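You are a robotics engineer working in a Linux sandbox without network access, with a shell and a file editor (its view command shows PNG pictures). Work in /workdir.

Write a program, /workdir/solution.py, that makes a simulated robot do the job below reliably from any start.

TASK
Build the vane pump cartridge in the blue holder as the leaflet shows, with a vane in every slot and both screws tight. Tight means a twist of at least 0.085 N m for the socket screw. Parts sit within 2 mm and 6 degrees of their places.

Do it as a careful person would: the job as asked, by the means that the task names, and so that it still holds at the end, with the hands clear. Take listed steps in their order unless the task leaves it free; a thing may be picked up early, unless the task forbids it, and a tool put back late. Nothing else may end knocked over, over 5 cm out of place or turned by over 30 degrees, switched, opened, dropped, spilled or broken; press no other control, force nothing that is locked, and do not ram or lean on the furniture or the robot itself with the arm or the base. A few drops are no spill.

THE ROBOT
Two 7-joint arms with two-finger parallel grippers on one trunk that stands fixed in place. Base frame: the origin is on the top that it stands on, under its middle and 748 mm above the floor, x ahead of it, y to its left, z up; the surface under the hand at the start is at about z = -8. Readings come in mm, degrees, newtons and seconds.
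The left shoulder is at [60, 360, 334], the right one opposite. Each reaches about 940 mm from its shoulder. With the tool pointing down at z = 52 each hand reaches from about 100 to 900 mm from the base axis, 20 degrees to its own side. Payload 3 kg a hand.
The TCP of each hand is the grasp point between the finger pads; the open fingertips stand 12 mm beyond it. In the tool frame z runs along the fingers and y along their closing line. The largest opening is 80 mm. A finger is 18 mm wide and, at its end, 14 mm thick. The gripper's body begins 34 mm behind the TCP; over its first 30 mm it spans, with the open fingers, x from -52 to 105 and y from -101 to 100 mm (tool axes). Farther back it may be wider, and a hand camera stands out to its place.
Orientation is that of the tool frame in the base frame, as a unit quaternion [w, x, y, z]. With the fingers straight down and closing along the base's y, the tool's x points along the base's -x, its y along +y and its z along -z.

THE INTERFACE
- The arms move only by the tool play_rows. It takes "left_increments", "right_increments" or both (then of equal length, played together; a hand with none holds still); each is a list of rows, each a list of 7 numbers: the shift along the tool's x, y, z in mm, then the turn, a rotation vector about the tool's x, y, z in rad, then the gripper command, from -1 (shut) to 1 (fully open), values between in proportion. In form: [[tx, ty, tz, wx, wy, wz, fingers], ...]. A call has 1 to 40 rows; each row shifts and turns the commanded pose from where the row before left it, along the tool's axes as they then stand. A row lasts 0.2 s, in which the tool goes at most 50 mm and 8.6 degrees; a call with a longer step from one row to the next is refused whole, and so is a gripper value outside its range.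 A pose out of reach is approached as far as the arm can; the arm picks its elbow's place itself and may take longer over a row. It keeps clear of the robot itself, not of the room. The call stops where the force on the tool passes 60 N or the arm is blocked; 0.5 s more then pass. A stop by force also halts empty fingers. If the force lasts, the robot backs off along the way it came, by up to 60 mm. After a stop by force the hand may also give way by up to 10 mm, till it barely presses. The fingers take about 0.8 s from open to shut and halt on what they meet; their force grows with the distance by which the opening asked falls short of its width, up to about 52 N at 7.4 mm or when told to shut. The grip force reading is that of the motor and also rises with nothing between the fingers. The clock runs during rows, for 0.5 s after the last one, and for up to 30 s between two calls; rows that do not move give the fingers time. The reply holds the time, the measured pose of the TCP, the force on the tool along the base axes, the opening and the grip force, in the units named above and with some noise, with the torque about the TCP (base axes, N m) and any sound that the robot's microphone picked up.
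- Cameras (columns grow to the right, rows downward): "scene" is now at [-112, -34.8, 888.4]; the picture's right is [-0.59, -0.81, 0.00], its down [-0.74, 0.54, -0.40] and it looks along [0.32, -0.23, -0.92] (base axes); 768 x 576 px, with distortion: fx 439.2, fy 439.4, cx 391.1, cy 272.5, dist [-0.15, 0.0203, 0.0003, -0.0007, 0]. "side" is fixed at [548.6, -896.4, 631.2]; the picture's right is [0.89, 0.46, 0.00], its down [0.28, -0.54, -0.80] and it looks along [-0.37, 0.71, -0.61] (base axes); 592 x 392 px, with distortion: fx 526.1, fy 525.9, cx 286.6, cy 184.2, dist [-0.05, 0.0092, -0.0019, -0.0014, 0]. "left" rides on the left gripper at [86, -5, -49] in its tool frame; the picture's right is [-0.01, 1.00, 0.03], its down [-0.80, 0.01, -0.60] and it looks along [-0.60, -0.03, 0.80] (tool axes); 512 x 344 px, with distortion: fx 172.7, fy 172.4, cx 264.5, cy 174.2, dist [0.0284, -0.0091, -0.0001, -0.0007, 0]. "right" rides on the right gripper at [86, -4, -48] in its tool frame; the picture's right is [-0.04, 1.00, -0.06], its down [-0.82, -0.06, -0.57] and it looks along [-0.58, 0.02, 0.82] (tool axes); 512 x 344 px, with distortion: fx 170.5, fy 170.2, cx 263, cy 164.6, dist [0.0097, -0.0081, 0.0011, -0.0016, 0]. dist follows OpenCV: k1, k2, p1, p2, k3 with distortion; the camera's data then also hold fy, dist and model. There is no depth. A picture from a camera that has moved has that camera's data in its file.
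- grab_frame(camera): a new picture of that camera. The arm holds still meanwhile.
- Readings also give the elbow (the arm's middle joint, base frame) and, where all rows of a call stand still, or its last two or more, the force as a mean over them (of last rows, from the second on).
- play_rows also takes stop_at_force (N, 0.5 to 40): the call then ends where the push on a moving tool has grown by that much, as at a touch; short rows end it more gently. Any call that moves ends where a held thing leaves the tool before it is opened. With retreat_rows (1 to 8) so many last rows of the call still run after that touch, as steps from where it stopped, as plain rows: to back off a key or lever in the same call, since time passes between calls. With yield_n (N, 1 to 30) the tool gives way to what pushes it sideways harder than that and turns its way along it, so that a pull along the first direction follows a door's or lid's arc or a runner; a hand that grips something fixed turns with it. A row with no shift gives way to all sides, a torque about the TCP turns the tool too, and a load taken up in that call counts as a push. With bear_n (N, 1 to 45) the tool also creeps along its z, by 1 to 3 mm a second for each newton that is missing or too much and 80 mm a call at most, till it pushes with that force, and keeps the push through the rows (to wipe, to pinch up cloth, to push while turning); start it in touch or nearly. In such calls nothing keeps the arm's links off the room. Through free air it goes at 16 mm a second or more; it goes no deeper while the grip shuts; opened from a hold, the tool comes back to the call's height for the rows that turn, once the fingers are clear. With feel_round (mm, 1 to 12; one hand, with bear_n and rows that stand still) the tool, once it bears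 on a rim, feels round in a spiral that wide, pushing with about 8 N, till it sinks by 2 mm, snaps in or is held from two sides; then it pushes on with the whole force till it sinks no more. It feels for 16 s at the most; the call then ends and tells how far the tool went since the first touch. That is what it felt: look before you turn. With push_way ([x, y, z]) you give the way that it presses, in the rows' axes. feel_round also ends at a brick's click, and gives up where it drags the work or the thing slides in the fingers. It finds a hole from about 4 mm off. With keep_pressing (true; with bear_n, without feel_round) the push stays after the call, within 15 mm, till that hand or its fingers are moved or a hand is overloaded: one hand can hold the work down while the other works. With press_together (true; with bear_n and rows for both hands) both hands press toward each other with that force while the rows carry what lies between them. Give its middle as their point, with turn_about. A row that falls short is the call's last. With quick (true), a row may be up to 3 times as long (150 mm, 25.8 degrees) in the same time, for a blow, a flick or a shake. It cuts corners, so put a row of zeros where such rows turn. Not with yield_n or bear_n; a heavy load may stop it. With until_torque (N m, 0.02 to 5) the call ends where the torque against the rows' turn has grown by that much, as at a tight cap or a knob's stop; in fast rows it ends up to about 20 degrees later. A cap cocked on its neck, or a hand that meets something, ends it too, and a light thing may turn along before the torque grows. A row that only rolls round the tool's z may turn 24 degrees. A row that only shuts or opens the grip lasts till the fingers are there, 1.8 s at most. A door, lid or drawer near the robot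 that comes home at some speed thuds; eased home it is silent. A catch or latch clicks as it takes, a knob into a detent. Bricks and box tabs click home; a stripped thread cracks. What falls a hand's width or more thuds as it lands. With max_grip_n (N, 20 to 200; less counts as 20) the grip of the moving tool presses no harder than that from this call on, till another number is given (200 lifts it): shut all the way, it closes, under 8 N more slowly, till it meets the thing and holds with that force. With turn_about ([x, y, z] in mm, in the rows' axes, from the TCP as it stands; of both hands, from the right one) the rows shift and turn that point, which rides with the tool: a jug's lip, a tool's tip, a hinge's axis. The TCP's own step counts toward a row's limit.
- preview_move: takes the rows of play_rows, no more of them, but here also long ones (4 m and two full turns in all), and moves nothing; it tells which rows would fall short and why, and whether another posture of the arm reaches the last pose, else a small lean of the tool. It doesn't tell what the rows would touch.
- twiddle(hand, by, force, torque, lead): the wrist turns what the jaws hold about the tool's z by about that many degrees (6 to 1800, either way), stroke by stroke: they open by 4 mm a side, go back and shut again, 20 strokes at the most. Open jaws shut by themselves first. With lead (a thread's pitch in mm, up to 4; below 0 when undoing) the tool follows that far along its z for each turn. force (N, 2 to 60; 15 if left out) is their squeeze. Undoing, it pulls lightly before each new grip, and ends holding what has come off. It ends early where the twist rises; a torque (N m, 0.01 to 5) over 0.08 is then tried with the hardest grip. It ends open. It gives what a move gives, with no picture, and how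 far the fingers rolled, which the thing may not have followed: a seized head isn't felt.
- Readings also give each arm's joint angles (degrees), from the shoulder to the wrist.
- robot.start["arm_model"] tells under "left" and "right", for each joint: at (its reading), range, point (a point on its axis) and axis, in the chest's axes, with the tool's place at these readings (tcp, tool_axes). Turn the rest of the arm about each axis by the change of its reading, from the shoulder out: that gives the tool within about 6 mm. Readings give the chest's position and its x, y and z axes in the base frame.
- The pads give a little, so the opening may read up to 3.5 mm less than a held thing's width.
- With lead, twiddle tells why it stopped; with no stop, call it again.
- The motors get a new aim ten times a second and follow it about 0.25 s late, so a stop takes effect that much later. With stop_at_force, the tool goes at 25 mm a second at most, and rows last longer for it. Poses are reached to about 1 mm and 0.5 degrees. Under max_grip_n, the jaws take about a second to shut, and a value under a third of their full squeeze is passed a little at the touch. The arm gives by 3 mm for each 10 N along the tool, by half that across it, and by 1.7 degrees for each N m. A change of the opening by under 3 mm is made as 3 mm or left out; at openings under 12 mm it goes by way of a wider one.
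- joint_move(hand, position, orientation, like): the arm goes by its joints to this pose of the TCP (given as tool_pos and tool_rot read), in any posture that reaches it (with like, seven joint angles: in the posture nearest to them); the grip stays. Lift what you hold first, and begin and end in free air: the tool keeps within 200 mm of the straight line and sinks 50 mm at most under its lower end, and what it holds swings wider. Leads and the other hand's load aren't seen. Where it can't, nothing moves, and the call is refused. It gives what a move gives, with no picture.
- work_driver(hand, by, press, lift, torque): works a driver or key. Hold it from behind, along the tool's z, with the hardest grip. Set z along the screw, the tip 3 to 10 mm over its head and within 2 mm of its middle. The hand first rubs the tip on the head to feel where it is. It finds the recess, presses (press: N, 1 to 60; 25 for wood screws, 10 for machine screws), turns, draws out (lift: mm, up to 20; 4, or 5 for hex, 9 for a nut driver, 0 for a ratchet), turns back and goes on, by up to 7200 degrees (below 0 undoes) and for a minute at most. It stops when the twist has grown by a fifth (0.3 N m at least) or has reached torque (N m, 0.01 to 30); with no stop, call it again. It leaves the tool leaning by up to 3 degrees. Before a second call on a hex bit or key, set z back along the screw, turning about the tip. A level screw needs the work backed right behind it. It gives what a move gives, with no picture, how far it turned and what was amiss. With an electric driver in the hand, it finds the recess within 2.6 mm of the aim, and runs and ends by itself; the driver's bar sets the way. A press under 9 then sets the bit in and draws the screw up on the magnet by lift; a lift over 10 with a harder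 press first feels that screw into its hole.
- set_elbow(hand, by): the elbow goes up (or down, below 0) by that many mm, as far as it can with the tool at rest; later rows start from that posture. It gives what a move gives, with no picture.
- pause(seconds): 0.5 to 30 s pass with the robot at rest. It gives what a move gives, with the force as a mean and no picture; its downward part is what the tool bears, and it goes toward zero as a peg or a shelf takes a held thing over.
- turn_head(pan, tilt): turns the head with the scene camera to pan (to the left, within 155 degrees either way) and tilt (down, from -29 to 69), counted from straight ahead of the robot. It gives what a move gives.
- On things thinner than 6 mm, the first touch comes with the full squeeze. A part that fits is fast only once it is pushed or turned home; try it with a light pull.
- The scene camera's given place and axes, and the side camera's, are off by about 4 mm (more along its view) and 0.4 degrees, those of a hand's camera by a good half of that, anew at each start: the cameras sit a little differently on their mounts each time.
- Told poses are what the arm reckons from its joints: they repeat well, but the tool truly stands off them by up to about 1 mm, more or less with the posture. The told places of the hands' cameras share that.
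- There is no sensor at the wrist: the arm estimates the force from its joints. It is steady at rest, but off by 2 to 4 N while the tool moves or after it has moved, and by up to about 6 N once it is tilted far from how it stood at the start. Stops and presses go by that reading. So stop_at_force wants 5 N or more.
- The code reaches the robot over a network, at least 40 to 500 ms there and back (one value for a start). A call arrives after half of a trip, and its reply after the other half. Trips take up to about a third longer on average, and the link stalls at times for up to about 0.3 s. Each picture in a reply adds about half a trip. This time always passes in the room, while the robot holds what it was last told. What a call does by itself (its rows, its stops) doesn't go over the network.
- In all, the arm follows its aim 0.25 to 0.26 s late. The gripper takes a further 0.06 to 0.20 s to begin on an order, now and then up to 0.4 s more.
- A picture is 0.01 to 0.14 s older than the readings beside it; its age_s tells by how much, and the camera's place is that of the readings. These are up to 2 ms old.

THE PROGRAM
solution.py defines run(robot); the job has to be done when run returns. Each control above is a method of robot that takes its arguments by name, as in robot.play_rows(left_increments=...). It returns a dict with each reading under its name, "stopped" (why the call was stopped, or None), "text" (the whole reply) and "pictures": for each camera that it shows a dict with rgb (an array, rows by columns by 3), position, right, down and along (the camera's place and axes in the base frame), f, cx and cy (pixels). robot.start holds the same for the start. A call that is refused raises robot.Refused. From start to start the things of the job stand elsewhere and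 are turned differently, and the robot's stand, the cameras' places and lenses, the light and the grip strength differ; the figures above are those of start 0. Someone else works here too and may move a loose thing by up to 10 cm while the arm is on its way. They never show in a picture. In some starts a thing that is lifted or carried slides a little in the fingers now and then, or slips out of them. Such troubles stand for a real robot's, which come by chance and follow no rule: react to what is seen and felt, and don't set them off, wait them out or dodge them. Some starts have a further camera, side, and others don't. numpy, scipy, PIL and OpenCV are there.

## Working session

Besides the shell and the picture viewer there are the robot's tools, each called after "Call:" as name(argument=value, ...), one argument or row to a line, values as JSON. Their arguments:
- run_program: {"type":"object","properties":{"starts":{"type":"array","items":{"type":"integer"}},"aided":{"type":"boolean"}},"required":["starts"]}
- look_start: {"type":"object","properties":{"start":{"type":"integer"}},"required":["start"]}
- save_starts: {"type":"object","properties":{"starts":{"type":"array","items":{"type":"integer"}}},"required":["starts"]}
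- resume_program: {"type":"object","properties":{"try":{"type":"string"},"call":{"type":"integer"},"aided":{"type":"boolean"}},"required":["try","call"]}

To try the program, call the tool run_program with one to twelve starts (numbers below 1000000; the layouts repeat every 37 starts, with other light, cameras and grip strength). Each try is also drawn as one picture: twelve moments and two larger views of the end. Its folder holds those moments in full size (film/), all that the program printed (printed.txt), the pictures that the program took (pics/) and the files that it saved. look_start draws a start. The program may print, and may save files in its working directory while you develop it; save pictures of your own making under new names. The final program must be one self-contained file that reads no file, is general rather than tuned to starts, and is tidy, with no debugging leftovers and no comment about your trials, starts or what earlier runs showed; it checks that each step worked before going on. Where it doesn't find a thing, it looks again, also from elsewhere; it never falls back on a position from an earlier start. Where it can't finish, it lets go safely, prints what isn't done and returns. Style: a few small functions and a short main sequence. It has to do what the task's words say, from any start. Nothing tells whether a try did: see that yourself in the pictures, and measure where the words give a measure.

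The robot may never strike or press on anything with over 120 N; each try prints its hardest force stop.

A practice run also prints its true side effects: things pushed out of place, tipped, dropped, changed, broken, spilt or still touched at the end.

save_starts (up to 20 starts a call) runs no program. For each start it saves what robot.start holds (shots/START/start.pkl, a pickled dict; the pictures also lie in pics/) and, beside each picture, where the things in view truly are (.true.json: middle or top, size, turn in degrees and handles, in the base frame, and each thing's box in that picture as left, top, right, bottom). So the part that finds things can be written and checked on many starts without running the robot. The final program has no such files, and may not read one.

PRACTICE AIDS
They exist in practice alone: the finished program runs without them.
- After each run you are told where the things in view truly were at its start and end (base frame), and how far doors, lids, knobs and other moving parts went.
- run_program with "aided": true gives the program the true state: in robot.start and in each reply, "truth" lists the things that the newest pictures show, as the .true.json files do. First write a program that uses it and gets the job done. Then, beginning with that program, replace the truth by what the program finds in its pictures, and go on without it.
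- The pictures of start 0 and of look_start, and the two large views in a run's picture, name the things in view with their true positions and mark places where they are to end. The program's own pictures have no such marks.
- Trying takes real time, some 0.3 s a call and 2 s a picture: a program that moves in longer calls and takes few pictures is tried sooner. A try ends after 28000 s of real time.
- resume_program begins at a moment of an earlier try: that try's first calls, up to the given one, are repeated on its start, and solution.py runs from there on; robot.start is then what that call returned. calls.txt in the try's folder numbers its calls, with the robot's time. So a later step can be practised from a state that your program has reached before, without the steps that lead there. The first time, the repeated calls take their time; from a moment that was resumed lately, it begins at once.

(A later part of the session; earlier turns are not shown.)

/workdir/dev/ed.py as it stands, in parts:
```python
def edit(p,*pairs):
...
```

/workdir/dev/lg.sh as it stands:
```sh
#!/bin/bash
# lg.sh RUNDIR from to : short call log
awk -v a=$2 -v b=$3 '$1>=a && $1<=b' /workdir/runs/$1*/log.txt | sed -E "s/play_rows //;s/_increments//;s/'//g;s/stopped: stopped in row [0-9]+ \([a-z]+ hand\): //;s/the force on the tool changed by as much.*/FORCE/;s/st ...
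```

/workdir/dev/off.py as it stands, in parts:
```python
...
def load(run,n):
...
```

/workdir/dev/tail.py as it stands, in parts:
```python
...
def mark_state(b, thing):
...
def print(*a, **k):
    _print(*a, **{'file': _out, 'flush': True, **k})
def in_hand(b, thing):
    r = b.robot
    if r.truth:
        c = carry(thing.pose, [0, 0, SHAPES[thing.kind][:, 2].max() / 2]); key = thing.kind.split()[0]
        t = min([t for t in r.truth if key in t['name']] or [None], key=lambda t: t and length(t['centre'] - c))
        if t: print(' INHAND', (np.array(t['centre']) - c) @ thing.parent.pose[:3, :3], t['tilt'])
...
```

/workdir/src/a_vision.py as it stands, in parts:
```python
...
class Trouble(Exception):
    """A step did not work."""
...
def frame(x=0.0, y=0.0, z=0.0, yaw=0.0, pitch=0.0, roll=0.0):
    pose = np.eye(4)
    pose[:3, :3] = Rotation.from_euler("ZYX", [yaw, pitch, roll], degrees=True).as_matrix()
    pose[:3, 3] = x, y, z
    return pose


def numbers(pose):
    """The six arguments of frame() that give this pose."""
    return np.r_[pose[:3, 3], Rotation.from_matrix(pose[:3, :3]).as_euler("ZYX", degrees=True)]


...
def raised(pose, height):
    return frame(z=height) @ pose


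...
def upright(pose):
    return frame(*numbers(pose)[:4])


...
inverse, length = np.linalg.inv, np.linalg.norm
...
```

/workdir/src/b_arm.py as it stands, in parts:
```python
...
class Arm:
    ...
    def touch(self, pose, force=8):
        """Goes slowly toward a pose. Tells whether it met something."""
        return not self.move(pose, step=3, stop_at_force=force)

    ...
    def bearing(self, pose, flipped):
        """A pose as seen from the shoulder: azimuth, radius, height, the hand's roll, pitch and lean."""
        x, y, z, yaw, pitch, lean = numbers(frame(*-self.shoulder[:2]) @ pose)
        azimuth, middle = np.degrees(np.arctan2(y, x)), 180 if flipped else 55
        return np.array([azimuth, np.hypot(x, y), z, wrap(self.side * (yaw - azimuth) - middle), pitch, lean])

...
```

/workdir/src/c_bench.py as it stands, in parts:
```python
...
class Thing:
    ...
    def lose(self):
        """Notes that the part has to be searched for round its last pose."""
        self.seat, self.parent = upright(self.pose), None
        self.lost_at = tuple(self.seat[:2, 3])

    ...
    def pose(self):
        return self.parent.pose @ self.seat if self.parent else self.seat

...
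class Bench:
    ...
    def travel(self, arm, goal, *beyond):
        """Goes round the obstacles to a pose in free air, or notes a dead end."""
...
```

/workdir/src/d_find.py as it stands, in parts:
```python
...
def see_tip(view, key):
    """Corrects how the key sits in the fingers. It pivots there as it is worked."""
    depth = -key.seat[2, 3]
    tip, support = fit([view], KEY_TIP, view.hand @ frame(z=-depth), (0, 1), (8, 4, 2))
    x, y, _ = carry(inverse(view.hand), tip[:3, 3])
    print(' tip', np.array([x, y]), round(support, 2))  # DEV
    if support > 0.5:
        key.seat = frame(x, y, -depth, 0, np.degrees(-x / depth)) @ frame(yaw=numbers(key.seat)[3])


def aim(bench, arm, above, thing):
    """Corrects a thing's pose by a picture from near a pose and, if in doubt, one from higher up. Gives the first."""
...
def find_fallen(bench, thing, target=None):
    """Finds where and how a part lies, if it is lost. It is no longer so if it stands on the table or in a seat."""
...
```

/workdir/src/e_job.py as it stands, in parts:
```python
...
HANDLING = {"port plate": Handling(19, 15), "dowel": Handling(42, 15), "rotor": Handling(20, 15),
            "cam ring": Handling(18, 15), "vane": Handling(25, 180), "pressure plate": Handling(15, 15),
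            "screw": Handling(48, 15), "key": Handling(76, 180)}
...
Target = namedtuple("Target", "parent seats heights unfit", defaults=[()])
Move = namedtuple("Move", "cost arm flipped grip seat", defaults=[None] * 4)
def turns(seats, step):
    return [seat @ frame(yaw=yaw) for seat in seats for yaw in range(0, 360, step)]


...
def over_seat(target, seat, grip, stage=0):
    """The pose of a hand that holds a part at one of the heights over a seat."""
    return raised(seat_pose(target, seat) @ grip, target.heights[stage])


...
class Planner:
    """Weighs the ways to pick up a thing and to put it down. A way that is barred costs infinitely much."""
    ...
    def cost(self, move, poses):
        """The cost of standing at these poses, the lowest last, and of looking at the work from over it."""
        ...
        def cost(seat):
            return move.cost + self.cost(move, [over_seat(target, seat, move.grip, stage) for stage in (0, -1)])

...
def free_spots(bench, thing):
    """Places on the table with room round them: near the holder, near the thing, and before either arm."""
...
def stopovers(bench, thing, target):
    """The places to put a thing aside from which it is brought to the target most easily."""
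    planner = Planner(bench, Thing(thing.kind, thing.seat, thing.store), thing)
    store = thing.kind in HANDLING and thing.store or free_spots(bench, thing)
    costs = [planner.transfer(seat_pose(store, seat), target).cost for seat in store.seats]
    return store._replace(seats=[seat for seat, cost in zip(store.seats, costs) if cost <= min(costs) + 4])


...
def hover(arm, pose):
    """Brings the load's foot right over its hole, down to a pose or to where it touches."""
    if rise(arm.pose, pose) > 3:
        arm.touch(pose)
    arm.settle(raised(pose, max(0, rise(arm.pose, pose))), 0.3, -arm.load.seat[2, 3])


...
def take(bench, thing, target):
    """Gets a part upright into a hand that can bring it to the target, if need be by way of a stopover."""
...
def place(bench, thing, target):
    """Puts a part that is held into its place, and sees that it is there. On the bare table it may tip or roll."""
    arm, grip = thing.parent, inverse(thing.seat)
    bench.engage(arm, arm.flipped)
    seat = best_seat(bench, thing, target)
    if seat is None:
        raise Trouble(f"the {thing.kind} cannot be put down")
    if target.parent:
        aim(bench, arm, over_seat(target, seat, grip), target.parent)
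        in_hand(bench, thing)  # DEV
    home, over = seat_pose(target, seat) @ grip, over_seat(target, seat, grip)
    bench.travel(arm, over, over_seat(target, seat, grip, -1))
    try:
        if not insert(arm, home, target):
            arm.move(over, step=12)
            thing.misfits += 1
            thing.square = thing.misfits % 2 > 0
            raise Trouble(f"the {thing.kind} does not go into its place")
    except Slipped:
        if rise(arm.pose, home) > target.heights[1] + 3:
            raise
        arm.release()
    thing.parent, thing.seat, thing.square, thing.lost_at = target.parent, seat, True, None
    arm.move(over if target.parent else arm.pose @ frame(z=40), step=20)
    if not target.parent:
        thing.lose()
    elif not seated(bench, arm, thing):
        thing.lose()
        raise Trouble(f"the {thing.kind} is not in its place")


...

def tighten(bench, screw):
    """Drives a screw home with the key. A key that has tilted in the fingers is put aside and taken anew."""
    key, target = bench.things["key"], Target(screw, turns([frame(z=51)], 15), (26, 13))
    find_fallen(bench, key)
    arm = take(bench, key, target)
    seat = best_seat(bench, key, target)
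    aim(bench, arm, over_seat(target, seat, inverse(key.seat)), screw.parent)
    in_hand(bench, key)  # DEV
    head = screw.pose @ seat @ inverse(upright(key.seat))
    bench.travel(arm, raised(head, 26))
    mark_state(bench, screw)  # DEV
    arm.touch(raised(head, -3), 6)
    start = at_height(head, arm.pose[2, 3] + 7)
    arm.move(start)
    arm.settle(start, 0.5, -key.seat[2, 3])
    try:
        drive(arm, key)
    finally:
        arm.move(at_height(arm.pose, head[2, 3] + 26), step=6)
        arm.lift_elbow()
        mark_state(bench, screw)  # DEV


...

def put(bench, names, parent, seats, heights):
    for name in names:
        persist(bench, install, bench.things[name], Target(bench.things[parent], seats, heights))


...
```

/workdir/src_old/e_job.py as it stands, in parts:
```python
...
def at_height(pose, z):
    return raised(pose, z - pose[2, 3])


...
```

```bash
cd /workdir && cat dev/mk.sh dev/tail.py dev/sim.py dev/simall.sh dev/ed.py dev/sum.sh dev/st.sh
```

```text
#!/bin/bash
cd /workdir; cat src/[a-z]_*.py > solution.py; [ "$1" = final ] || cat dev/tail.py $1 >> solution.py; python3 -c "import ast;ast.parse(open('solution.py').read())"; wc -l solution.py


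# ================= dev only
import pickle, time, sys, traceback
np.set_printoptions(suppress=True, precision=1, linewidth=200)
_run = run
T0 = time.time(); LIMIT = 6000; FUSE = []; DROPS = {}; RNG = np.random.default_rng(0)
_grasp = Arm.grasp
def _grasp2(self, thing, *a):
    _grasp(self, thing, *a)
    FUSE.clear()
    name = next(k for k, t in _B[0].things.items() if t is thing)
    if name in DROPS and not any(f.name == 'slide_block' for f in traceback.extract_stack()): FUSE.append(DROPS.pop(name))
Arm.grasp = _grasp2
class _R:
    def __init__(s, r):
        s._r = r; s.start = r.start; s.Refused = r.Refused; s.n = 0; s.log = open('log.txt', 'w'); s.truth = None
    def __getattr__(s, k):
        f = getattr(s._r, k)
        def g(**a):
            s.n += 1
            if time.time() - T0 > LIMIT: raise SystemError('dev time limit')
            key = next((x for x in a if x.endswith('increments')), None); drop = False
            if k == 'play_rows' and FUSE and _B and getattr(_B[0], key.split('_')[0]).load:
                if len(a) > 1: FUSE.clear()
                elif FUSE[0] < len(a[key]):
                    w = getattr(_B[0], key.split('_')[0]).width; i = FUSE.pop(); drop = True
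                    a[key] = [row[:6] + [min(1, (w + 14) / 40 - 1) if j >= i else row[6]] for j, row in enumerate((a[key] + [[0] * 7] * 3)[:i + 3])]
                else: FUSE[0] -= len(a[key])
            r = f(**a)
            if drop: r['stopped'] = 'the held thing left the tool (forced)'
            h = 'left' if 'left_increments' in a or a.get('hand') == 'left' else 'right'
            o = {x: (len(y) if x.endswith('increments') else y) for x, y in a.items()}
            extra = {x: y for x, y in r.items() if not x.startswith(('left_', 'right_', 'chest', 'head', 'pictures', 'text', 'clock', 'truth', 'stops so far', 'stopped in', 'left joints', 'right joints')) and y is not None}
            print(s.n, r.get('clock'), k, o, *[r.get(h + x, '') for x in ('_tool_pos', '_force', '_width', '_joint angles')], extra, r['text'][:300] if k == 'preview_move' else '', file=s.log, flush=True)
            if 'feel_round' in a or k in ('work_driver', 'twiddle'): print('  #%d' % s.n, k, (r['stopped'] or '')[-110:][:60], r.get('turned'))
            for x in r:
                if 'leant' in x or 'passed its limit' in x: print('  #%d HARD' % s.n, x[:50])
            if r.get('heard'): print('  #%d HEARD' % s.n, r['heard'])
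            if r.get('truth'): s.truth = r['truth']
            s.last = r
            return r
        return g
_look = Arm.look
def _look2(self):
    v = _look(self)
    r = self.robot
    pickle.dump(dict(r.last, camera=v.camera, hand=self.pose, width=self.width, things={k: t.pose for k, t in _B[0].things.items()}), open('v%04d.pkl' % r.n, 'wb'))
    print('#%d' % r.n, end='')
    return v
Arm.look = _look2
_B = []
_init = Bench.__init__
def _init2(self, robot):
    if STATE:
        self.robot = robot
        for n in ('left', 'right'):
            a = Arm.__new__(Arm); a.robot = robot; a.name = n; setattr(self, n, a)
    else:
        _init(self, robot)
    _B.append(self)
Bench.__init__ = _init2
def run(robot):
    t = time.process_time()
    r = _R(robot)
    try:
        _run(r)
    except Exception:
        print("EXC", " < ".join(f.name + ":%d" % f.lineno for f in traceback.extract_tb(sys.exc_info()[2])[::-1]), repr(sys.exc_info()[1]))
    print('calls', r.n, 'cpu', round(time.process_time() - t))

STATE = None
def mark_state(b, thing):
    r = b.robot
    names = {id(t): k for k, t in [*b.things.items(), ('left', b.left), ('right', b.right)]}
    arms = {a.name: {k: names.get(id(v)) if k == 'load' else v for k, v in vars(a).items() if k != 'robot'} for a in (b.left, b.right)}
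    pickle.dump(dict(arms=arms, bench={k: {x: y for x, y in vars(v).items() if x != 'mask'} if k == 'first_view' else v for k, v in vars(b).items() if k not in ('robot', 'left', 'right', 'things', 'dead_ends')},
                     things={k: dict({x: y for x, y in vars(t).items() if x != 'store'}, parent=names.get(id(t.parent))) for k, t in b.things.items()}), open('s%04d.pkl' % r.n, 'wb'))
    if r.truth and thing:
        c = thing.pose[:3, 3]; key = thing.kind.split()[0]
        t = min([t for t in r.truth if key in t['name']] or [None], key=lambda t: t and length(t['centre'][:2] - c[:2]))
        if t: print(' TRUE', r.n, np.array(t['centre'][:2]) - c[:2], round(t['foot_top_z'][0] - c[2], 1), t['tilt'])
def skip(b, i):
    if i == 0: return restore(b)
    if i < getattr(b, 'stage', 0): return True
    b.stage = i; mark_state(b, None)
def restore(b):
    if not STATE: return False
    d = pickle.loads(STATE)
    vars(b).update(d['bench'], dead_ends=[], first_view=View.__new__(View)); vars(b.first_view).update(d['bench']['first_view'])
    b.things = {k: Thing(t['kind'], t['seat']) for k, t in d['things'].items()}
    stock(b.things)
    for a in (b.left, b.right): vars(a).update(d['arms'][a.name]); a.load = b.things.get(a.load)
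    for k, t in d['things'].items(): vars(b.things[k]).update(t, parent=dict(b.things, left=b.left, right=b.right).get(t['parent']))
    for t in b.things.values():
        if vars(t).pop('fallen', 0): t.lose()
    b.bases = [ARM_BASE + a.shoulder * [1, 1, 0] for a in (b.left, b.right)]
    b.robot.n = STATE_N
    b.left.ready, b.left.rest, b.right.rest = frame(318, -9, 400), frame(400, 190, 700), frame(330, -330, 620)
    return True
_print = print
_out = open('out.txt', 'w')
def print(*a, **k):
    _print(*a, **{'file': _out, 'flush': True, **k})
def in_hand(b, thing):
    r = b.robot
    if r.truth:
        c = carry(thing.pose, [0, 0, SHAPES[thing.kind][:, 2].max() / 2]); key = thing.kind.split()[0]
        t = min([t for t in r.truth if key in t['name']] or [None], key=lambda t: t and length(t['centre'] - c))
        if t: print(' INHAND', (np.array(t['centre']) - c) @ thing.parent.pose[:3, :3], t['tilt'])
def fallen(b, thing):
    r = b.robot
    c = carry(thing.pose, [0, 0, thing.shape[:, 2].max() / 2]); key = (FALLS[thing.kind].part if thing.kind in FALLS else thing.kind).split()[0]
    t = min([t for t in r.truth or [] if key in t['name']] or [None], key=lambda t: t and length(t['centre'] - c))
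    print('FALLEN', thing.kind, r.n, (numbers(thing.pose)[:4] - [0, 0, b.table, 0]).round(), 'sq' if thing.square else numbers(thing.lean)[4:].round(), *(('err', (t['centre'] - c).round(), t['tilt']) if t else ()))
# offline dry run of build() with perfect arms and vision
from off import *
import off,traceback,io,contextlib
G=vars(off)
import os
if 'FLIP' in os.environ: Bench.postures=(lambda f:lambda s:f(s)[:2])(Bench.postures)
def dry(n,verbose=False):
    b=layout(n);st={'routes':0}
    class R:
        Refused=RuntimeError
        def set_elbow(s,**k): return None
        def work_driver(s,**k): return dict(stopped='twist',turned=0)
    b.robot=R()
    def move(s,*path,**k):
        s.pose=path[-1].copy();s.width=s.hold if s.load else s.opening;return True
    def grasp(s,thing,width):
        if thing.held and thing.parent is s: raise Missing()
        thing.lost_at=None
        s.width=width;s.opening=0;seat=inverse(s.pose)@thing.pose;s.load,s.hold,thing.parent,thing.seat=thing,width,s,seat
    def tp(s,pose,like): s.pose=pose;print('FLIP')
    Arm.move=move;Arm.grasp=grasp;Arm.reaches=lambda s,p:True;Arm.take_posture=tp;Arm.look=lambda s:None
    Arm.here=lambda s:s.bearing(s.pose,s.flipped)
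    note=Arm.note;Arm.note=lambda s,r:r
    G.update(locate=lambda v,n,g:(g,1),refresh=lambda v,t:1,which_plate=lambda v,p:'port plate',in_hand=lambda *a:0,mark_state=lambda *a:0,fit=lambda v,e,p,*a:(p,1),survey=lambda *a:0,feel_top=lambda *a:1,press_home=lambda *a:1,find_fallen=lambda b,t,g=0:setattr(t,'lost_at',None))
    for a in (b.left,b.right): a.park();a.joints=[0]*7
    b.first_poses={k:(t.kind,t.pose) for k,t in b.things.items()};b.left.robot=b.right.robot=b.robot
    o=io.StringIO();t=time.time()
    with contextlib.redirect_stdout(o):
        try: [f(b,*a) for _,f,*a in STEPS[1:]]
        except Trouble as e: print('FAIL',e)
        except Exception: print('FAIL',traceback.format_exc()[-130:].replace('\n',' '))
    Arm.note=note
    L=o.getvalue().splitlines()
    if verbose: print('\n'.join(l for l in L if l[0]!=' '))
    seq=''.join(('!'+l.split()[1][:2] if l.endswith('inf False') else 'L' if 'left' in l else 'F' if 'True' in l else 'R') if l.startswith('plan') else '~' if l=='FLIP' else '' for l in L)
    print(n,f'{time.time()-t:.0f}s',seq,'max',max((float(l.split('(')[0].split()[-1]),l.split()[1]) for l in L if l.startswith('plan') and 'inf' not in l),*dict.fromkeys(l for l in L if l.startswith(('FAIL','trouble')) or l.startswith('roomy') and any(c in l.split(']')[0] for c in '123456789')),flush=True)
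if __name__=='__main__':
    for n in map(int,sys.argv[1:]): dry(n,len(sys.argv)==2)
#!/bin/bash
cd /workdir/dev
OMP_NUM_THREADS=1 timeout 560 python3 sim.py $(seq 0 18) | cut -c1-170 > /tmp/sim_a.txt &
OMP_NUM_THREADS=1 timeout 560 python3 sim.py $(seq 19 36) | cut -c1-170 > /tmp/sim_b.txt; wait; cat /tmp/sim_a.txt /tmp/sim_b.txt | grep -E "${1:-.}" | head -${2:-12}
def edit(p,*pairs):
    p='/workdir/'+p;s=open(p).read()
    for a,b in pairs:
        if isinstance(a,tuple):
            i=s.index(a[0]);j=s.index(a[1],i) if a[1] else len(s);s=s[:i]+b+s[j:]
        else:
            assert a in s,a
            s=s.replace(a,b)
    open(p,'w').write(s)
#!/bin/bash
for d in /workdir/runs/$1*; do echo "== ${d##*/} $(tail -1 $d/out.txt)"; grep -E "${2:-trouble|EXC|HARD|FALLEN|HEARD|not done|roomy \[[^]]*[1-9]}" $d/out.txt | sed -E 's/ +/ /g;s/([0-9]\.[0-9])[0-9]+/\1/g;s/trouble: //' | cut -c1-${3:-160} | uniq -c | sed -E 's/^ *1 //;s/^ *([0-9]+) /\1x /' | head -${4:-14}; done
#!/bin/bash
# st.sh RUN N : embed saved state for resuming
cd /workdir; python3 -c "
import glob
f=glob.glob('runs/$1*/s%04d.pkl'%$2)[0]
open('solution.py','a').write('\nSTATE=%r\nSTATE_N=$2\n'%open(f,'rb').read())"
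```

```bash
cd /workdir && ls runs | tail -15; for d in runs/053*; do echo "== $d"; grep -E "work_driver" $d/out.txt | sed -E 's/ +/ /g; s/work_driver//' | cut -c1-90 | head -14; done
```

```text
050_start102
051_start102
052_start86
053_start113
053_start114
053_start116
053_start117
053_start119
053_start120
053_start121
053_start122
053_start124
053_start125
053_start129
053_start145
== runs/053_start113
 #652  736.0
 #654  111.0
 #656  383.0
 #658  the twist has grown 389.0
 #660  the twist has grown 4.0
 #670  161.0
 #672  879.0
 #674  525.0
 #676  101.0
 #678  the twist has grown 17.0
 #680  the twist has grown 0.0
== runs/053_start114
== runs/053_start116
== runs/053_start117
 #466  151.0
 #468  970.0
 #470  111.0
 #472  393.0
 #474  the twist has grown 179.0
 #476  the twist has grown 5.0
 #489  the bit has found no recess 0.0
 #500  51.0
 #502  381.0
 #504  131.0
 #506  the bit has found no recess 0.0
 #516  606.0
 #518  the twist has grown 560.0
 #520  the twist has grown 0.0
== runs/053_start119
 #466  293.0
 #468  486.0
 #470  848.0
 #472  the twist has grown 154.0
 #474  the twist has grown 5.0
 #487  253.0
 #489  111.0
 #491  913.0
 #493  the twist has grown 441.0
 #495  the twist has grown 6.0
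== runs/053_start120
 #522  the bit has found no recess 0.0
 #533  411.0
 #535  675.0
 #537  170.0
 #539  the twist has grown 521.0
 #541  the twist has grown 5.0
 #551  the arm has no room here 0.0
 #562  761.0
 #564  the arm has no room here 0.0
 #575  the arm has no room here 0.0
 #587  the arm has no room here 0.0
 #600  the arm has no room here 0.0
== runs/053_start121
 #603  604.0
 #605  the work gives way under the push 203.0
 #615  364.0
 #617  the bit has found no recess 0.0
 #630  the bit has found no recess 141.0
 #640  81.0
 #642  the bit has found no recess 0.0
 #652  81.0
 #654  292.0
 #656  the bit has found no recess 0.0
 #667  424.0
 #669  the twist has grown 81.0
 #671  the twist has grown 4.0
 #682  121.0
== runs/053_start122
 #538  362.0
 #540  262.0
 #542  311.0
 #544  521.0
 #546  the twist has grown 20.0
 #548  the twist has grown 5.0
 #560  382.0
 #562  714.0
 #564  the bit has found no recess 0.0
 #575  371.0
 #577  the arm has no room here 0.0
 #612  the twist has grown 259.0
 #614  the twist has grown 5.0
== runs/053_start124
 #708  the bit has found no recess 0.0
 #720  41.0
 #722  243.0
 #724  656.0
 #726  724.0
 #728  the bit has found no recess 0.0
 #739  61.0
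 #741  the twist has grown 315.0
 #743  the twist has grown 4.0
 #755  the bit has found no recess 0.0
 #766  the bit has found no recess 0.0
 #778  100.0
 #780  101.0
 #782  547.0
== runs/053_start125
 #484  604.0
 #486  696.0
 #488  the bit has found no recess 0.0
 #498  the bit has found no recess 0.0
 #508  the bit has found no recess 0.0
 #521  382.0
 #523  the twist has grown 76.0
 #525  the twist has grown 5.0
 #535  827.0
 #537  301.0
 #539  604.0
 #577  the work gives way under the push 341.0
 #587  the bit has found no recess 0.0
 #598  the work gives way under the push 706.0
== runs/053_start129
 #627  211.0
 #629  674.0
 #631  140.0
 #633  412.0
 #635  the twist has grown 66.0
 #637  the twist has grown 5.0
 #648  the arm has no room here 0.0
 #661  150.0
 #663  704.0
 #665  121.0
 #667  the bit has found no recess 0.0
 #678  the arm has no room here 0.0
 #689  421.0
 #691  the bit has found no recess 0.0
== runs/053_start145
 #487  544.0
 #489  271.0
 #491  674.0
 #493  the twist has grown 27.0
 #495  the twist has grown 5.0
 #506  111.0
 #508  the arm has no room here 0.0
 #522  the arm has no room here 0.0
 #534  the bit has found no recess 0.0
 #547  the bit has found no recess 0.0
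 #560  the bit has found no recess 0.0
```

```bash
cd /workdir && grep -E "work_driver" runs/053_start145/log.txt | tail -7 | cut -c1-700; echo
```

```text
495 867.7 work_driver {'hand': 'right', 'by': 7200, 'press': 10, 'lift': 5, 'torque': 0.25} [340.3, -212.4, 136.0] [-0.9, -0.2, 1.2] 15.6 [17.9, -15.8, 12.6, 172.4, 7.4, 21.1, -7.4] {'stopped': 'the twist has grown', 'turned': 5.0} 
506 948.8 work_driver {'hand': 'right', 'by': 7200, 'press': 10, 'lift': 5, 'torque': 0.25} [303.4, -180.6, 147.9] [-0.2, 0.4, 1.0] 15.6 [-14.5, -35.3, 64.8, 168.7, 49.1, 42.3, 93.3] {'turned': 111.0} 
508 1015.2 work_driver {'hand': 'right', 'by': 7200, 'press': 10, 'lift': 5, 'torque': 0.25} [302.3, -180.7, 142.2] [-0.3, 0.8, -0.1] 15.6 [15.4, -21.9, 29.3, 174.6, 29.3, 24.2, -70.9] {'stopped': 'the arm has no room here', 'turned': 0.0} 
522 1086.5 work_driver {'hand': 'right', 'by': 7200, 'press': 10, 'lift': 5, 'torque': 0.25} [302.6, -180.8, 142.9] [-0.9, -0.7, 1.6] 15.6 [23.4, -20.5, 17.2, 174.0, 20.5, 25.5, -106.7] {'stopped': 'the arm has no room here', 'turned': 0.0} 
534 1163.7 work_driver {'hand': 'right', 'by': 7200, 'press': 10, 'lift': 5, 'torque': 0.25} [310.7, -180.5, 140.8] [0.0, -1.0, 1.3] 15.6 [20.1, -19.1, 20.8, 173.6, 22.0, 22.9, -72.5] {'stopped': 'the bit has found no recess', 'turned': 0.0} 
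547 1240.6 work_driver {'hand': 'right', 'by': 7200, 'press': 10, 'lift': 5, 'torque': 0.25} [305.1, -183.2, 144.0] [-0.7, 1.3, 1.4] 15.6 [25.0, -20.5, 14.2, 174.0, 17.8, 25.5, -106.0] {'stopped': 'the bit has found no recess', 'turned': 0.0} 
560 1318.5 work_driver {'hand': 'right', 'by': 7200, 'press': 10, 'lift': 5, 'torque': 0.25} [304.7, -181.7, 143.9] [-0.8, -0.7, 0.7] 15.6 [28.8, -19.9, 9.1, 173.5, 14.1, 26.1, -115.1] {'stopped': 'the bit has found no recess', 'turned': 0.0} 
```

```bash
cd /workdir && cp -r src src_ctx10 && ls runs/053_start145/s0*.pkl | tail -22 | tr '\n' ' '; echo; dev/lg.sh 053_start145 474 505 j | cut -c1-220; cat dev/x1.py dev/x3.py; python3 -c "
import pickle,glob
d=pickle.load(open(glob.glob('shots/*/start.pkl')[0],'rb'))
print(d['arm_model']['right']['range'])"
```

```text
runs/053_start145/s0247.pkl runs/053_start145/s0272.pkl runs/053_start145/s0293.pkl runs/053_start145/s0315.pkl runs/053_start145/s0338.pkl runs/053_start145/s0366.pkl runs/053_start145/s0392.pkl runs/053_start145/s0415.pkl runs/053_start145/s0441.pkl runs/053_start145/s0468.pkl runs/053_start145/s0482.pkl runs/053_start145/s0497.pkl runs/053_start145/s0502.pkl runs/053_start145/s0510.pkl runs/053_start145/s0516.pkl runs/053_start145/s0524.pkl runs/053_start145/s0530.pkl runs/053_start145/s0536.pkl runs/053_start145/s0543.pkl runs/053_start145/s0549.pkl runs/053_start145/s0556.pkl runs/053_start145/s0562.pkl 
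474 631.5 {right: 3} [598.4, -264.8, 103.3] [-0.7, -0.3, 0.8] 29.0 [10.3, 21.4, -0.2, 127.7, -0.3, 31.2, -72.9] {} 
475 633.9 {right: 9, saf: 10} [598.7, -263.7, 77.8] [0.0, 0.5, 1.6] 29.0 [10.1, 24.8, 0.0, 127.5, 0.0, 27.7, -72.6] {} 
476 635.5 {right: 3} [598.7, -263.6, 78.0] [-0.2, 0.7, 1.6] 15.6 [10.1, 24.8, 0.1, 127.5, 0.0, 27.7, -72.6] {} 
477 636.9 {right: 4} [598.2, -264.3, 122.1] [-0.5, -0.8, -1.0] 15.6 [9.7, 18.9, 0.4, 128.2, -0.2, 32.8, -73.0] {} 
478 None preview_move {right: 11} ok
479 639.8 {right: 11} [378.2, -184.7, 167.9] [-0.3, -0.6, 0.9] 15.6 [20.3, -13.7, 9.3, 162.2, 5.0, 31.6, -11.4] {} 
480 None grab_frame {camera: right} {taken: } 
481 None preview_move {right: 4} ok
482 641.5 {right: 4} [342.7, -211.5, 166.2] [-0.5, -0.1, 0.6] 15.6 [20.5, -21.7, 8.9, 170.0, 6.1, 31.5, -10.9] {} 
483 644.0 {right: 10, saf: 6} [342.3, -210.6, 145.8] [-0.8, 0.3, -0.3] 15.6 [20.4, -17.1, 9.3, 170.5, 5.9, 26.5, -10.6] {stopped: "stopped in row 9 (right hand): FORCE
484 644.9 {right: 1} [341.9, -212.0, 152.6] [-0.7, 0.8, -0.4] 15.6 [20.3, -18.8, 9.2, 170.5, 6.1, 28.2, -10.4] {} 
485 645.7 {right: 1} [342.2, -210.4, 153.4] [-0.5, 0.7, -0.3] 15.6 [20.4, -18.8, 9.3, 170.4, 6.1, 28.3, -10.2] {} 
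486 646.5 {right: 1} [341.6, -211.2, 152.3] [-0.7, 0.9, 0.0] 15.6 [20.4, -18.7, 9.3, 170.6, 6.1, 28.1, -10.2] {} 
487 705.4 work_driver {hand: right, by: 7200, press: 10, lift: 5, torque: 0.25} [338.1, -213.8, 150.7] [-0.2, 0.8, -0.4] 15.6 [-4.8, -23.3, 41.5, 170.3, 27.6, 30.6, 111.5] {turned: 544.0} 
488 706.2 {right: 1} [339.1, -214.9, 150.6] [-1.0, 1.4, 0.1] 15.6 [-3.9, -22.5, 39.1, 170.1, 28.0, 30.9, 110.1] {} 
489 753.6 work_driver {hand: right, by: 7200, press: 10, lift: 5, torque: 0.25} [340.1, -213.5, 146.0] [0.2, -0.1, -0.5] 15.6 [-2.9, -20.7, 38.2, 170.0, 23.8, 29.3, 113.2] {turned: 271.0} 
490 754.5 {right: 1} [339.8, -215.1, 145.5] [-0.4, 0.3, -0.2] 15.6 [-2.0, -20.6, 36.7, 170.3, 25.2, 29.0, 110.8] {} 
491 811.9 work_driver {hand: right, by: 7200, press: 10, lift: 5, torque: 0.25} [339.4, -212.2, 143.3] [-1.6, 0.8, -0.9] 15.8 [-8.4, -21.0, 44.9, 169.1, 25.6, 30.7, 113.6] {turned: 674.0} 
492 812.6 {right: 1} [339.0, -216.1, 143.4] [-0.3, -0.2, -0.4] 15.8 [-5.4, -20.9, 40.9, 170.3, 28.4, 29.0, 110.2] {} 
493 857.8 work_driver {hand: right, by: 7200, press: 10, lift: 5, torque: 0.25} [340.3, -212.4, 136.1] [0.4, 0.1, 0.3] 15.6 [19.2, -15.8, 11.0, 172.4, 6.7, 21.1, -14.2] {stopped: the twist has grown, turned: 27
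494 858.6 {right: 1} [342.7, -211.7, 136.2] [0.6, 0.1, -0.3] 15.6 [19.0, -14.8, 10.7, 170.7, 6.5, 23.8, -14.6] {} 
495 867.7 work_driver {hand: right, by: 7200, press: 10, lift: 5, torque: 0.25} [340.3, -212.4, 136.0] [-0.9, -0.2, 1.2] 15.6 [17.9, -15.8, 12.6, 172.4, 7.4, 21.1, -7.4] {stopped: the twist has grown, turned: 5
496 868.5 {right: 1} [343.1, -212.2, 136.0] [-0.7, -0.4, 0.6] 15.6 [17.9, -14.8, 11.9, 170.6, 7.6, 24.0, -8.2] {} 
497 870.2 {right: 6} [343.3, -211.9, 167.2] [-0.4, 0.3, -0.2] 15.6 [18.5, -22.0, 11.2, 170.0, 8.1, 31.8, -8.6] {} 
498 None preview_move {right: 3} ok
499 871.6 {right: 3} [347.4, -164.8, 166.7] [-0.1, -1.1, -0.1] 15.6 [18.3, -17.5, 18.8, 166.1, 9.1, 29.3, 8.9] {} 
500 None grab_frame {camera: right} {taken: } 
501 None preview_move {right: 3} ok
502 873.1 {right: 3} [306.4, -179.3, 165.8] [0.5, 0.4, -0.4] 15.6 [22.2, -25.1, 18.3, 172.3, 13.8, 32.4, 9.6] {} 
503 875.7 {right: 10, saf: 6} [306.7, -179.5, 144.4] [-0.1, -0.3, 0.6] 15.6 [21.6, -19.8, 18.8, 172.6, 13.8, 27.1, 9.8] {stopped: "stopped in row 10 (right hand): FORCE
504 876.5 {right: 1} [307.2, -179.1, 151.2] [-0.9, -0.4, -0.5] 15.6 [22.0, -21.5, 18.5, 172.6, 14.1, 28.3, 9.6] {} 
505 877.3 {right: 1} [306.8, -179.5, 151.9] [-1.1, -0.3, -0.3] 15.6 [22.1, -21.9, 18.4, 172.8, 14.2, 28.5, 9.5] {} 
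LIMIT = 3000
def _run(robot):
    b = Bench(robot); rng = np.random.default_rng(int(abs(robot.start['left_tool_pos'][0]) * 10))
    if not restore(b): get_ready(b); mark_state(b, None)
    T = b.things
    def put(name, parent, seats, *heights):
        try: persist(b, install, T[name], Target(T[parent], seats, heights))
        except Trouble as e:
            print('GIVEUP', name)
            if T[name].held or not T[name].store: raise
    slots = turns([frame(*polar(14.2, angle), 0, angle) for angle in SLOT_ANGLES], 180)
    tg = Target(T['holder'], [raised(s, 26) for s in slots], (48, 24, 21))
    names = sorted((f'vane {i}' for i in range(1, 9)), key=lambda k: T[k].parent is T['vane block'] and Planner(b, T[k]).transfer(T[k].pose, tg).cost)[:3]
    for k in [*names, 'dowel 2', 'pressure plate', 'screw 1', 'key']:
        if not T[k].lost_at and not T[k].held: DROPS[k] = int(rng.integers(6, 13))
    put("port plate", "holder", [frame(z=12)], 60, 44, 11, 0)
    for name in ("dowel 1", "dowel 2"):
        put(name, "port plate", turns([frame(*hole) for hole in DOWEL_HOLES], 15), 62, 14, 12)
    put("rotor", "holder", turns([frame(z=26)], 90), 48, 30, 0)
    put("cam ring", "port plate", turns([frame(z=14)], 180), 48, 32, 0)
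    for k in names: put(k, 'rotor', slots, 48, 24, 21)
    put("pressure plate", "cam ring", turns([frame(z=24)], 180), 24, 8, 0)
    put("screw 1", "pressure plate", turns([frame(*hole, -33) for hole in SCREW_HOLES], 15), 75, 45, 11)
    def wave(b):
        t = Target(T['screw 1'], turns([frame(z=51)], 15), (26, 13)); arm = take(b, T['key'], t)
        b.travel(arm, raised(T['screw 1'].pose @ best_seat(b, T['key'], t) @ inverse(T['key'].seat), 26)); arm.look(); in_hand(b, T['key'])
    persist(b, wave)
    put("key", "pin block", [frame(PIN_SEATS["key"], 0, 5, 90)], 40, 22, 0)
    clear_hands(b)
# stop after the next successful install
_mark = mark_state
def mark_state(b, thing):
    _mark(b, thing)
    if thing: raise SystemError('dev stop')
[[-164.0, 164.0], [-99.0, 99.0], [-164.0, 164.0], [6.0, 174.0], [-164.0, 164.0], [-33.0, 179.0], [-209.0, 119.0]]
```

```bash
cd /workdir/dev && cat > e1.py <<'EOF'
from ed import edit
edit('src/e_job.py',
 (('def tighten(bench, screw):','def put(bench'), '''def stroke_seats(bench, key, target):
    """The longest run of seats, clockwise, through which the hand can turn the key."""
    arm, planner = key.parent, Planner(bench, key)
    move = Move(0, arm, arm.flipped, inverse(upright(key.seat)))
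    poses = sorted((over_seat(target, seat, move.grip, -1) for seat in target.seats),
                   key=lambda pose: -arm.side * arm.bearing(pose, arm.flipped)[3])
    costs = np.array([planner.cost(move, [pose]) for pose in poses])
    runs = ndimage.label(costs < costs.min() + 5)[0]
    run = np.array(poses)[runs == np.bincount(runs[runs > 0], minlength=1).argmax()]
    return [raised(inverse(target.parent.pose) @ pose @ inverse(move.grip), -target.heights[-1]) for pose in run]


def tighten(bench, screw):
    """Drives a screw home with the key, stroke by stroke, till it has held the torque twice."""
    key, target, stops = bench.things["key"], Target(screw, turns([frame(z=51)], 15), (26, 13)), 0
    for _ in range(30):
        find_fallen(bench, key)
        arm = take(bench, key, target)
        seats = stroke_seats(bench, key, target)
        aim(bench, arm, over_seat(target, seats[0], inverse(upright(key.seat))), screw.parent)
        in_hand(bench, key)  # DEV
        if key.square:
            stops += stroke(bench, arm, [screw.pose @ seat @ inverse(upright(key.seat)) for seat in seats])
            mark_state(bench, screw)  # DEV
        if stops > 1:
            return
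    raise Trouble("a screw does not get tight")


def stroke(bench, arm, poses):
    """Sets the key on the screw and turns it through these poses. Tells whether the screw held the torque."""
    bench.travel(arm, raised(poses[0], 18))
    hover(arm, raised(poses[0], 12))
    arm.touch(raised(poses[0], -8), 6)
    print(' set', len(poses), numbers(inverse(poses[0]) @ arm.pose)[:3])  # DEV
    try:
        for i in range(1, len(poses), 4):
            part = poses[i:i + 4]
            free = arm.move(*[at_height(pose, arm.pose[2, 3]) for pose in part], bear_n=10, until_torque=0.25)
            print(' turn', free, numbers(inverse(part[-1]) @ arm.pose)[:4], arm.force, arm.robot.last[arm.name + '_wrist_torque'], np.array(arm.joints).round())  # DEV
            if not free:
                return True
        return False
    finally:
        arm.move(at_height(arm.pose, poses[0][2, 3] + 20), step=6)


'''),
 ('''        in_hand(bench, thing)  # DEV
    home,''','''        in_hand(bench, thing)  # DEV
        grip = inverse(thing.seat)
    home,'''),
 ('store = thing.kind in HANDLING and thing.store or free_spots(bench, thing)','store = thing.kind in HANDLING and thing.misfits < 3 and thing.store or free_spots(bench, thing)'),
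 ('thing.square = thing.misfits % 2 > 0','thing.square = thing.misfits == 1'),
 ('''    if not target.parent:
        thing.lose()
''','''    if not target.parent:
        thing.misfits = 0
        thing.lose()
'''),
)
edit('src/d_find.py',
 ('''@ frame(yaw=numbers(key.seat)[3])
''','''@ frame(yaw=numbers(key.seat)[3])
        key.square &= abs(x) < 3.5
'''))
edit('dev/tail.py',("for a in (b.left, b.right): vars(a).update(d['arms'][a.name]);","for a in (b.left, b.right): a.bias = np.eye(4); vars(a).update(d['arms'][a.name]);"))
EOF
python3 e1.py && cd .. && dev/mk.sh && dev/st.sh 053_start145 468 && grep -n "^ *468\b" runs/053_start145/calls.txt | cut -c1-200; sed -n 466,470p runs/053_start145/log.txt | cut -c1-150
```

```text
1944 solution.py
468:468 625.2 s play_rows
466 622.3 play_rows {'right_increments': 2} [302.6, -180.4, 94.6] [0.2, 0.1, 1.3] 0.0 [28.1, -6.4, 9.9, 173.3, 4.1, 13.0, -92.6] {} 
467 624.0 play_rows {'right_increments': 8, 'stop_at_force': 8} [303.0, -180.5, 83.4] [-0.3, -0.1, 0.4] 0.0 [28.2, -3.1, 9.5, 172.9, 4.7, 10.2, -93.4]
468 625.2 play_rows {'right_increments': 3} [302.5, -180.8, 156.6] [-0.9, 0.4, -0.6] 0.0 [30.0, -23.0, 8.4, 173.1, 7.1, 30.3, -94.9] {} 
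469 None preview_move {'right_increments': 14}     {'every row is in reach': ''} every row is in reach
470 628.7 play_rows {'right_increments': 14} [605.4, -219.3, 118.1] [-0.2, -0.3, 1.1] 29.0 [13.9, 21.5, 0.6, 124.7, -0.4, 33.7, -68.4] {} 
```

```bash
cd /workdir/dev && cat > e1.py <<'EOF'
from ed import edit
edit('src/e_job.py',
 ('thing.misfits < 3 and','thing.misfits < 4 and'),
 ('thing.square = thing.misfits == 1','thing.square = thing.misfits % 2 > 0'))
EOF
python3 e1.py && cd .. && dev/mk.sh && dev/st.sh 053_start145 468
```

```text
1944 solution.py
```

Call:
resume_program(
  try="053_start145",
  call=468,
  aided=true,
)

```text
start 145: the program ran to its end; ended at 927 s after 213 calls; force stops 0; side effects: none; picture: runs/054_start145/film.png
truly, at the start (base frame, mm): notched port plate middle [263.0, -403.0, 4.0], turned 20.0 degrees; slotted rotor middle [138.0, -201.0, 9.0], turned -141.0 degrees; cam ring middle [165.0, -102.0, 9.0], turned 169.0 degrees; hubbed pressure plate middle [241.0, -262.0, 10.0], turned -1.0 degrees; vane middle [367.0, -310.0, 14.0], turned -158.0 degrees; vane middle [380.0, -344.0, 14.0], turned -158.0 degrees; vane middle [394.0, -377.0, 14.0], turned -154.0 degrees; vane middle [407.0, -410.0, 14.0], turned -158.0 degrees; vane middle [400.0, -297.0, 14.0], turned -158.0 degrees; vane middle [414.0, -330.0, 14.0], turned -158.0 degrees; vane middle [427.0, -364.0, 14.0], turned 25.0 degrees; vane middle [441.0, -397.0, 14.0], turned -158.0 degrees; dowel pin middle [452.0, -247.0, 25.0], turned 116.0 degrees; dowel pin middle [486.0, -252.0, 25.0], turned 91.0 degrees; socket screw middle [519.0, -256.0, 27.0], turned 35.0 degrees; socket screw middle [553.0, -261.0, 27.0], turned -29.0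 degrees
truly, at the end (base frame, mm): notched port plate middle [322.0, -197.0, 16.0], turned -41.0 degrees; cam ring middle [322.0, -197.0, 35.0], turned 139.0 degrees; hubbed pressure plate middle [322.0, -197.0, 60.0], turned -42.0 degrees; vane middle [309.0, -193.0, 35.0], turned 162.0 degrees; vane middle [317.0, -213.0, 35.0], turned -109.0 degrees; vane middle [335.0, -201.0, 35.0], turned 162.0 degrees; vane middle [326.0, -184.0, 35.0], turned -109.0 degrees; vane middle [309.0, -204.0, 35.0], turned -153.0 degrees; vane middle [328.0, -210.0, 35.0], turned -64.0 degrees; vane middle [316.0, -185.0, 35.0], turned 116.0 degrees; vane middle [334.0, -191.0, 35.0], turned -154.0 degrees; dowel pin middle [347.0, -196.0, 32.0], turned 99.0 degrees; dowel pin middle [297.0, -198.0, 32.0], turned 56.0 degrees; socket screw middle [303.0, -181.0, 44.0], turned 111.0 degrees; socket screw middle [341.0, -213.0, 43.0], turned -93.0 degrees
```

```bash
cd /workdir && sed -E 's/ +/ /g' runs/054_start145/out.txt | cut -c1-150 | head -90
```

```text
plan key 1.0 ('right', False, [0.0, 0.0, 0.0, 0.0])
#471 locate pin block 0.71 0.76 moved [-0.7 -0.2 0.7 0. ]
 held 15.6 [ 0. 0.1 -0.4 0.1]
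#482 tip [1. 0.1] 0.85
 mark holder 0.45 [ 1.1 -0.7 -0.1]
 mark pressure plate 0.66 [-0.1 0.7 -2.2]
 set 17 [-0.1 0.6 5.9]
 turn True [-0.8 -1.9 5.8 0.3] [1.8, 1.5, 9.1] [-0.14, -0.24, 0.12] [ 2. -19. 32. 170. 23. 28. -128.]
 turn True [1. 0.5 1.7 0.1] [1.1, 2.1, 8.4] [0.01, -0.35, 0.0] [ -7. -20. 43. 170. 29. 29. -72.]
 turn True [ 0.5 -0.5 1.6 0.1] [0.9, 2.1, 11.5] [0.32, -0.34, 0.05] [-14. -23. 52. 169. 38. 31. -18.]
 turn True [ 0.3 -0.8 1.2 -0.1] [1.0, 1.6, 10.3] [-0.08, -0.24, -0.08] [-22. -28. 63. 168. 46. 35. 37.]
 TRUE 491 [-0.9 -1.1] 5.3 0
#494 tip [1.5 0.6] 0.84
 mark holder 0.44 [-0.3 -0.1 -0.3]
 mark pressure plate 0.64 [-0.1 -0.9 -0.7]
 set 17 [-0.4 0.1 1.6]
 turn False [ 0.6 -1.3 1.4 37.8] [-0.7, 0.6, 1.6] [-0.11, -0.24, 0.13] [ 3. -18. 30. 170. 20. 27. -163.]
 TRUE 504 [ 1.3 -0.3] 5.3 0
#507 tip [1.6 0.4] 0.84
 mark holder 0.45 [ 0.2 -0. 0.1]
 mark pressure plate 0.65 [0.4 0.1 1.1]
 set 17 [ 0.4 -0.1 4.6]
 turn True [ 0.1 -0.9 1.3 -0.1] [-5.3, 1.7, 10.7] [0.1, 0.07, 0.07] [ -4. -19. 38. 170. 26. 28. -130.]
 turn True [ 0.6 -0.6 1.2 0.4] [-4.3, 3.3, 10.6] [0.0, 0.18, 0.02] [-11. -21. 48. 169. 33. 30. -75.]
 turn True [ 0.2 -0.2 0.7 -0.2] [-3.6, 1.2, 10.6] [0.24, -0.21, 0.02] [-19. -25. 58. 169. 42. 32. -21.]
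 turn True [-0.2 -0.2 0.5 -0.1] [-1.9, 1.0, 6.3] [0.12, -0.04, 0.03] [-26. -31. 67. 168. 51. 37. 33.]
 TRUE 520 [ 0.4 -0.3] 5.3 0
#523 tip [2.8 1.2] 0.84
 mark holder 0.45 [-0. -0.3 0.3]
 mark pressure plate 0.64 [ 0.1 0.4 -0.6]
 set 17 [ 0.6 -0.1 3.7]
 turn True [ 0.2 -1. 0.6 -0.2] [-5.5, 1.1, 8.1] [0.18, -0.01, 0.15] [ 0. -18. 33. 170. 22. 27. -127.]
 turn True [ 0.8 -0.1 0.4 0.1] [-4.2, 5.1, 7.0] [0.26, 0.11, 0.06] [ -7. -20. 43. 170. 30. 28. -73.]
 turn True [1.1 0.3 0.1 0.1] [-1.9, 5.0, 10.0] [0.47, 0.15, -0.04] [-15. -24. 53. 170. 38. 30. -18.]
 turn True [ 0.3 -0.5 -0.2 -0.1] [0.3, 4.4, 9.0] [0.37, -0.13, 0.09] [-22. -28. 63. 169. 48. 34. 36.]
 TRUE 535 [-0.6 -0.2] 4.3 0
#538 tip [3.9 2.3] 0.85
 mark holder 0.45 [ 0.1 0.3 -0.2]
 mark pressure plate 0.65 [-0.5 -0.5 -0.4]
#541 tip [3.5 2.2] 0.85
 locate pin block 0.83 0.84 moved [ 0.1 1.1 0.2 -0. ]
 down 22 [ 0.1 -0.8 3.9 -0.1]
 down 22 [ 0.1 0.2 0.4 -0.1]
 top 1.4459663294113767
plan key 1.1 ('right', False, [0.0, 0.0, 0.0, 0.0])
#559 locate pin block 0.71 0.73 moved [0.7 0.1 0.1 0.2]
 held 15.6 [0.5 0.4 0.4 0.3]
#569 tip [0.5 0.8] 0.84
 mark holder 0.47 [ 0.3 -0. -0.1]
 mark pressure plate 0.65 [-0. -0.1 0.1]
 set 17 [0.4 0.1 0.2]
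 turn True [-0.1 -1.3 -0.4 0.2] [-4.1, 2.1, 9.9] [0.25, 0.01, -0.14] [ -10. -20. 46. 169. 32. 29. -133.]
 turn False [ 1.3 -0. -0.5 33.4] [-0.4, 0.5, 1.7] [0.02, -0.08, 0.17] [ -13. -22. 50. 169. 35. 30. -109.]
 TRUE 576 [0.9 0.1] 4.3 0
#580 tip [2.1 0.9] 0.86
 mark holder 0.44 [0.3 0.6 0.1]
 mark pressure plate 0.59 [ 0.4 -0.2 -0.3]
 set 17 [-0.3 0.2 5.2]
 turn False [-0.2 -1. 5.4 2.9] [-0.4, 0.9, 1.9] [-0.11, -0.06, 0.19] [ 5. -23. 40. 172. 30. 30. -141.]
 TRUE 591 [-0.8 -0.4] 6.3 0
#595 tip [2.1 0.9] 0.85
 mark holder 0.44 [-0.4 -0.3 -0.2]
 mark pressure plate 0.6 [-0. 0. 0.6]
 set 17 [ 0.4 -0.3 5.1]
 turn True [ 0.2 -0.4 3.9 -0. ] [-4.5, -1.3, 11.1] [-0.05, -0.03, 0.02] [ 4. -24. 41. 172. 32. 31. -140.]
 turn True [0.5 0. 3.7 0.1] [-4.0, 1.6, 9.9] [0.13, -0.03, -0.03] [ -3. -27. 51. 172. 40. 33. -85.]
 turn True [ 0.5 -0.4 3.3 -0.1] [-2.5, 1.2, 9.0] [0.3, 0.15, -0.02] [-10. -32. 60. 171. 49. 37. -31.]
 turn True [-0.1 0. 3.1 0.1] [-2.5, 0.8, 10.9] [0.12, -0.07, 0.05] [-16. -38. 68. 170. 57. 42. 24.]
 TRUE 604 [-0.2 0.6] 5.3 0
#608 tip [4.1 1.4] 0.85
 mark holder 0.44 [ 0.1 0.1 -0. ]
 mark pressure plate 0.59 [-0. 0.1 -0.7]
#611 tip [4.1 1.5] 0.86
 locate pin block 0.85 0.85 moved [-0.6 -0.5 -0.9 -0. ]
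 down 22 [-1. 0.5 20.5 -0.1]
 down 22 [ 0.3 0. 0.4 -0.1]
 top 0.8459663294113966
plan key 2.1 ('right', False, [0.0, 0.0, 0.0, 0.0])
#633 locate pin block 0.7 0.73 moved [0.5 0.8 0.3 0.4]
 held 15.6 [ 0.2 -0.4 0. -0.1]
#643 tip [0.4 0.3] 0.85
 mark holder 0.42 [ 0.4 -0.1 0.2]
 mark pressure plate 0.62 [-0.4 0.2 -0.1]
 set 17 [ 0.5 -0.5 4.7]
 turn True [-0.6 -0.3 1.4 0. ] [-3.4, 0.2, 9.4] [-0.03, 0.07, -0.06] [ 16. -20. 26. 173. 20. 27. -131.]
 turn True [ 0.4 -0.1 0.9 0.1] [-2.9, -0.8, 10.3] [-0.2, 0.04, 0.06] [ 8. -22. 37. 172. 28. 28. -76.]
 turn True [-0.1 -0.2 0.7 -0. ] [-2.8, 0.3, 8.9] [-0.29, -0.05, -0.08] [ -0. -25. 48. 172. 37. 31. -22.]
 turn False [ 0.8 -0. 0.6 43.4] [-0.3, 0.5, 1.9] [-0.2, -0.33, 0.14] [ -2. -26. 50. 172. 40. 31. -7.]
 TRUE 658 [-0.6 0.3] 5.3 0
#662 tip [0.9 1.1] 0.86
```

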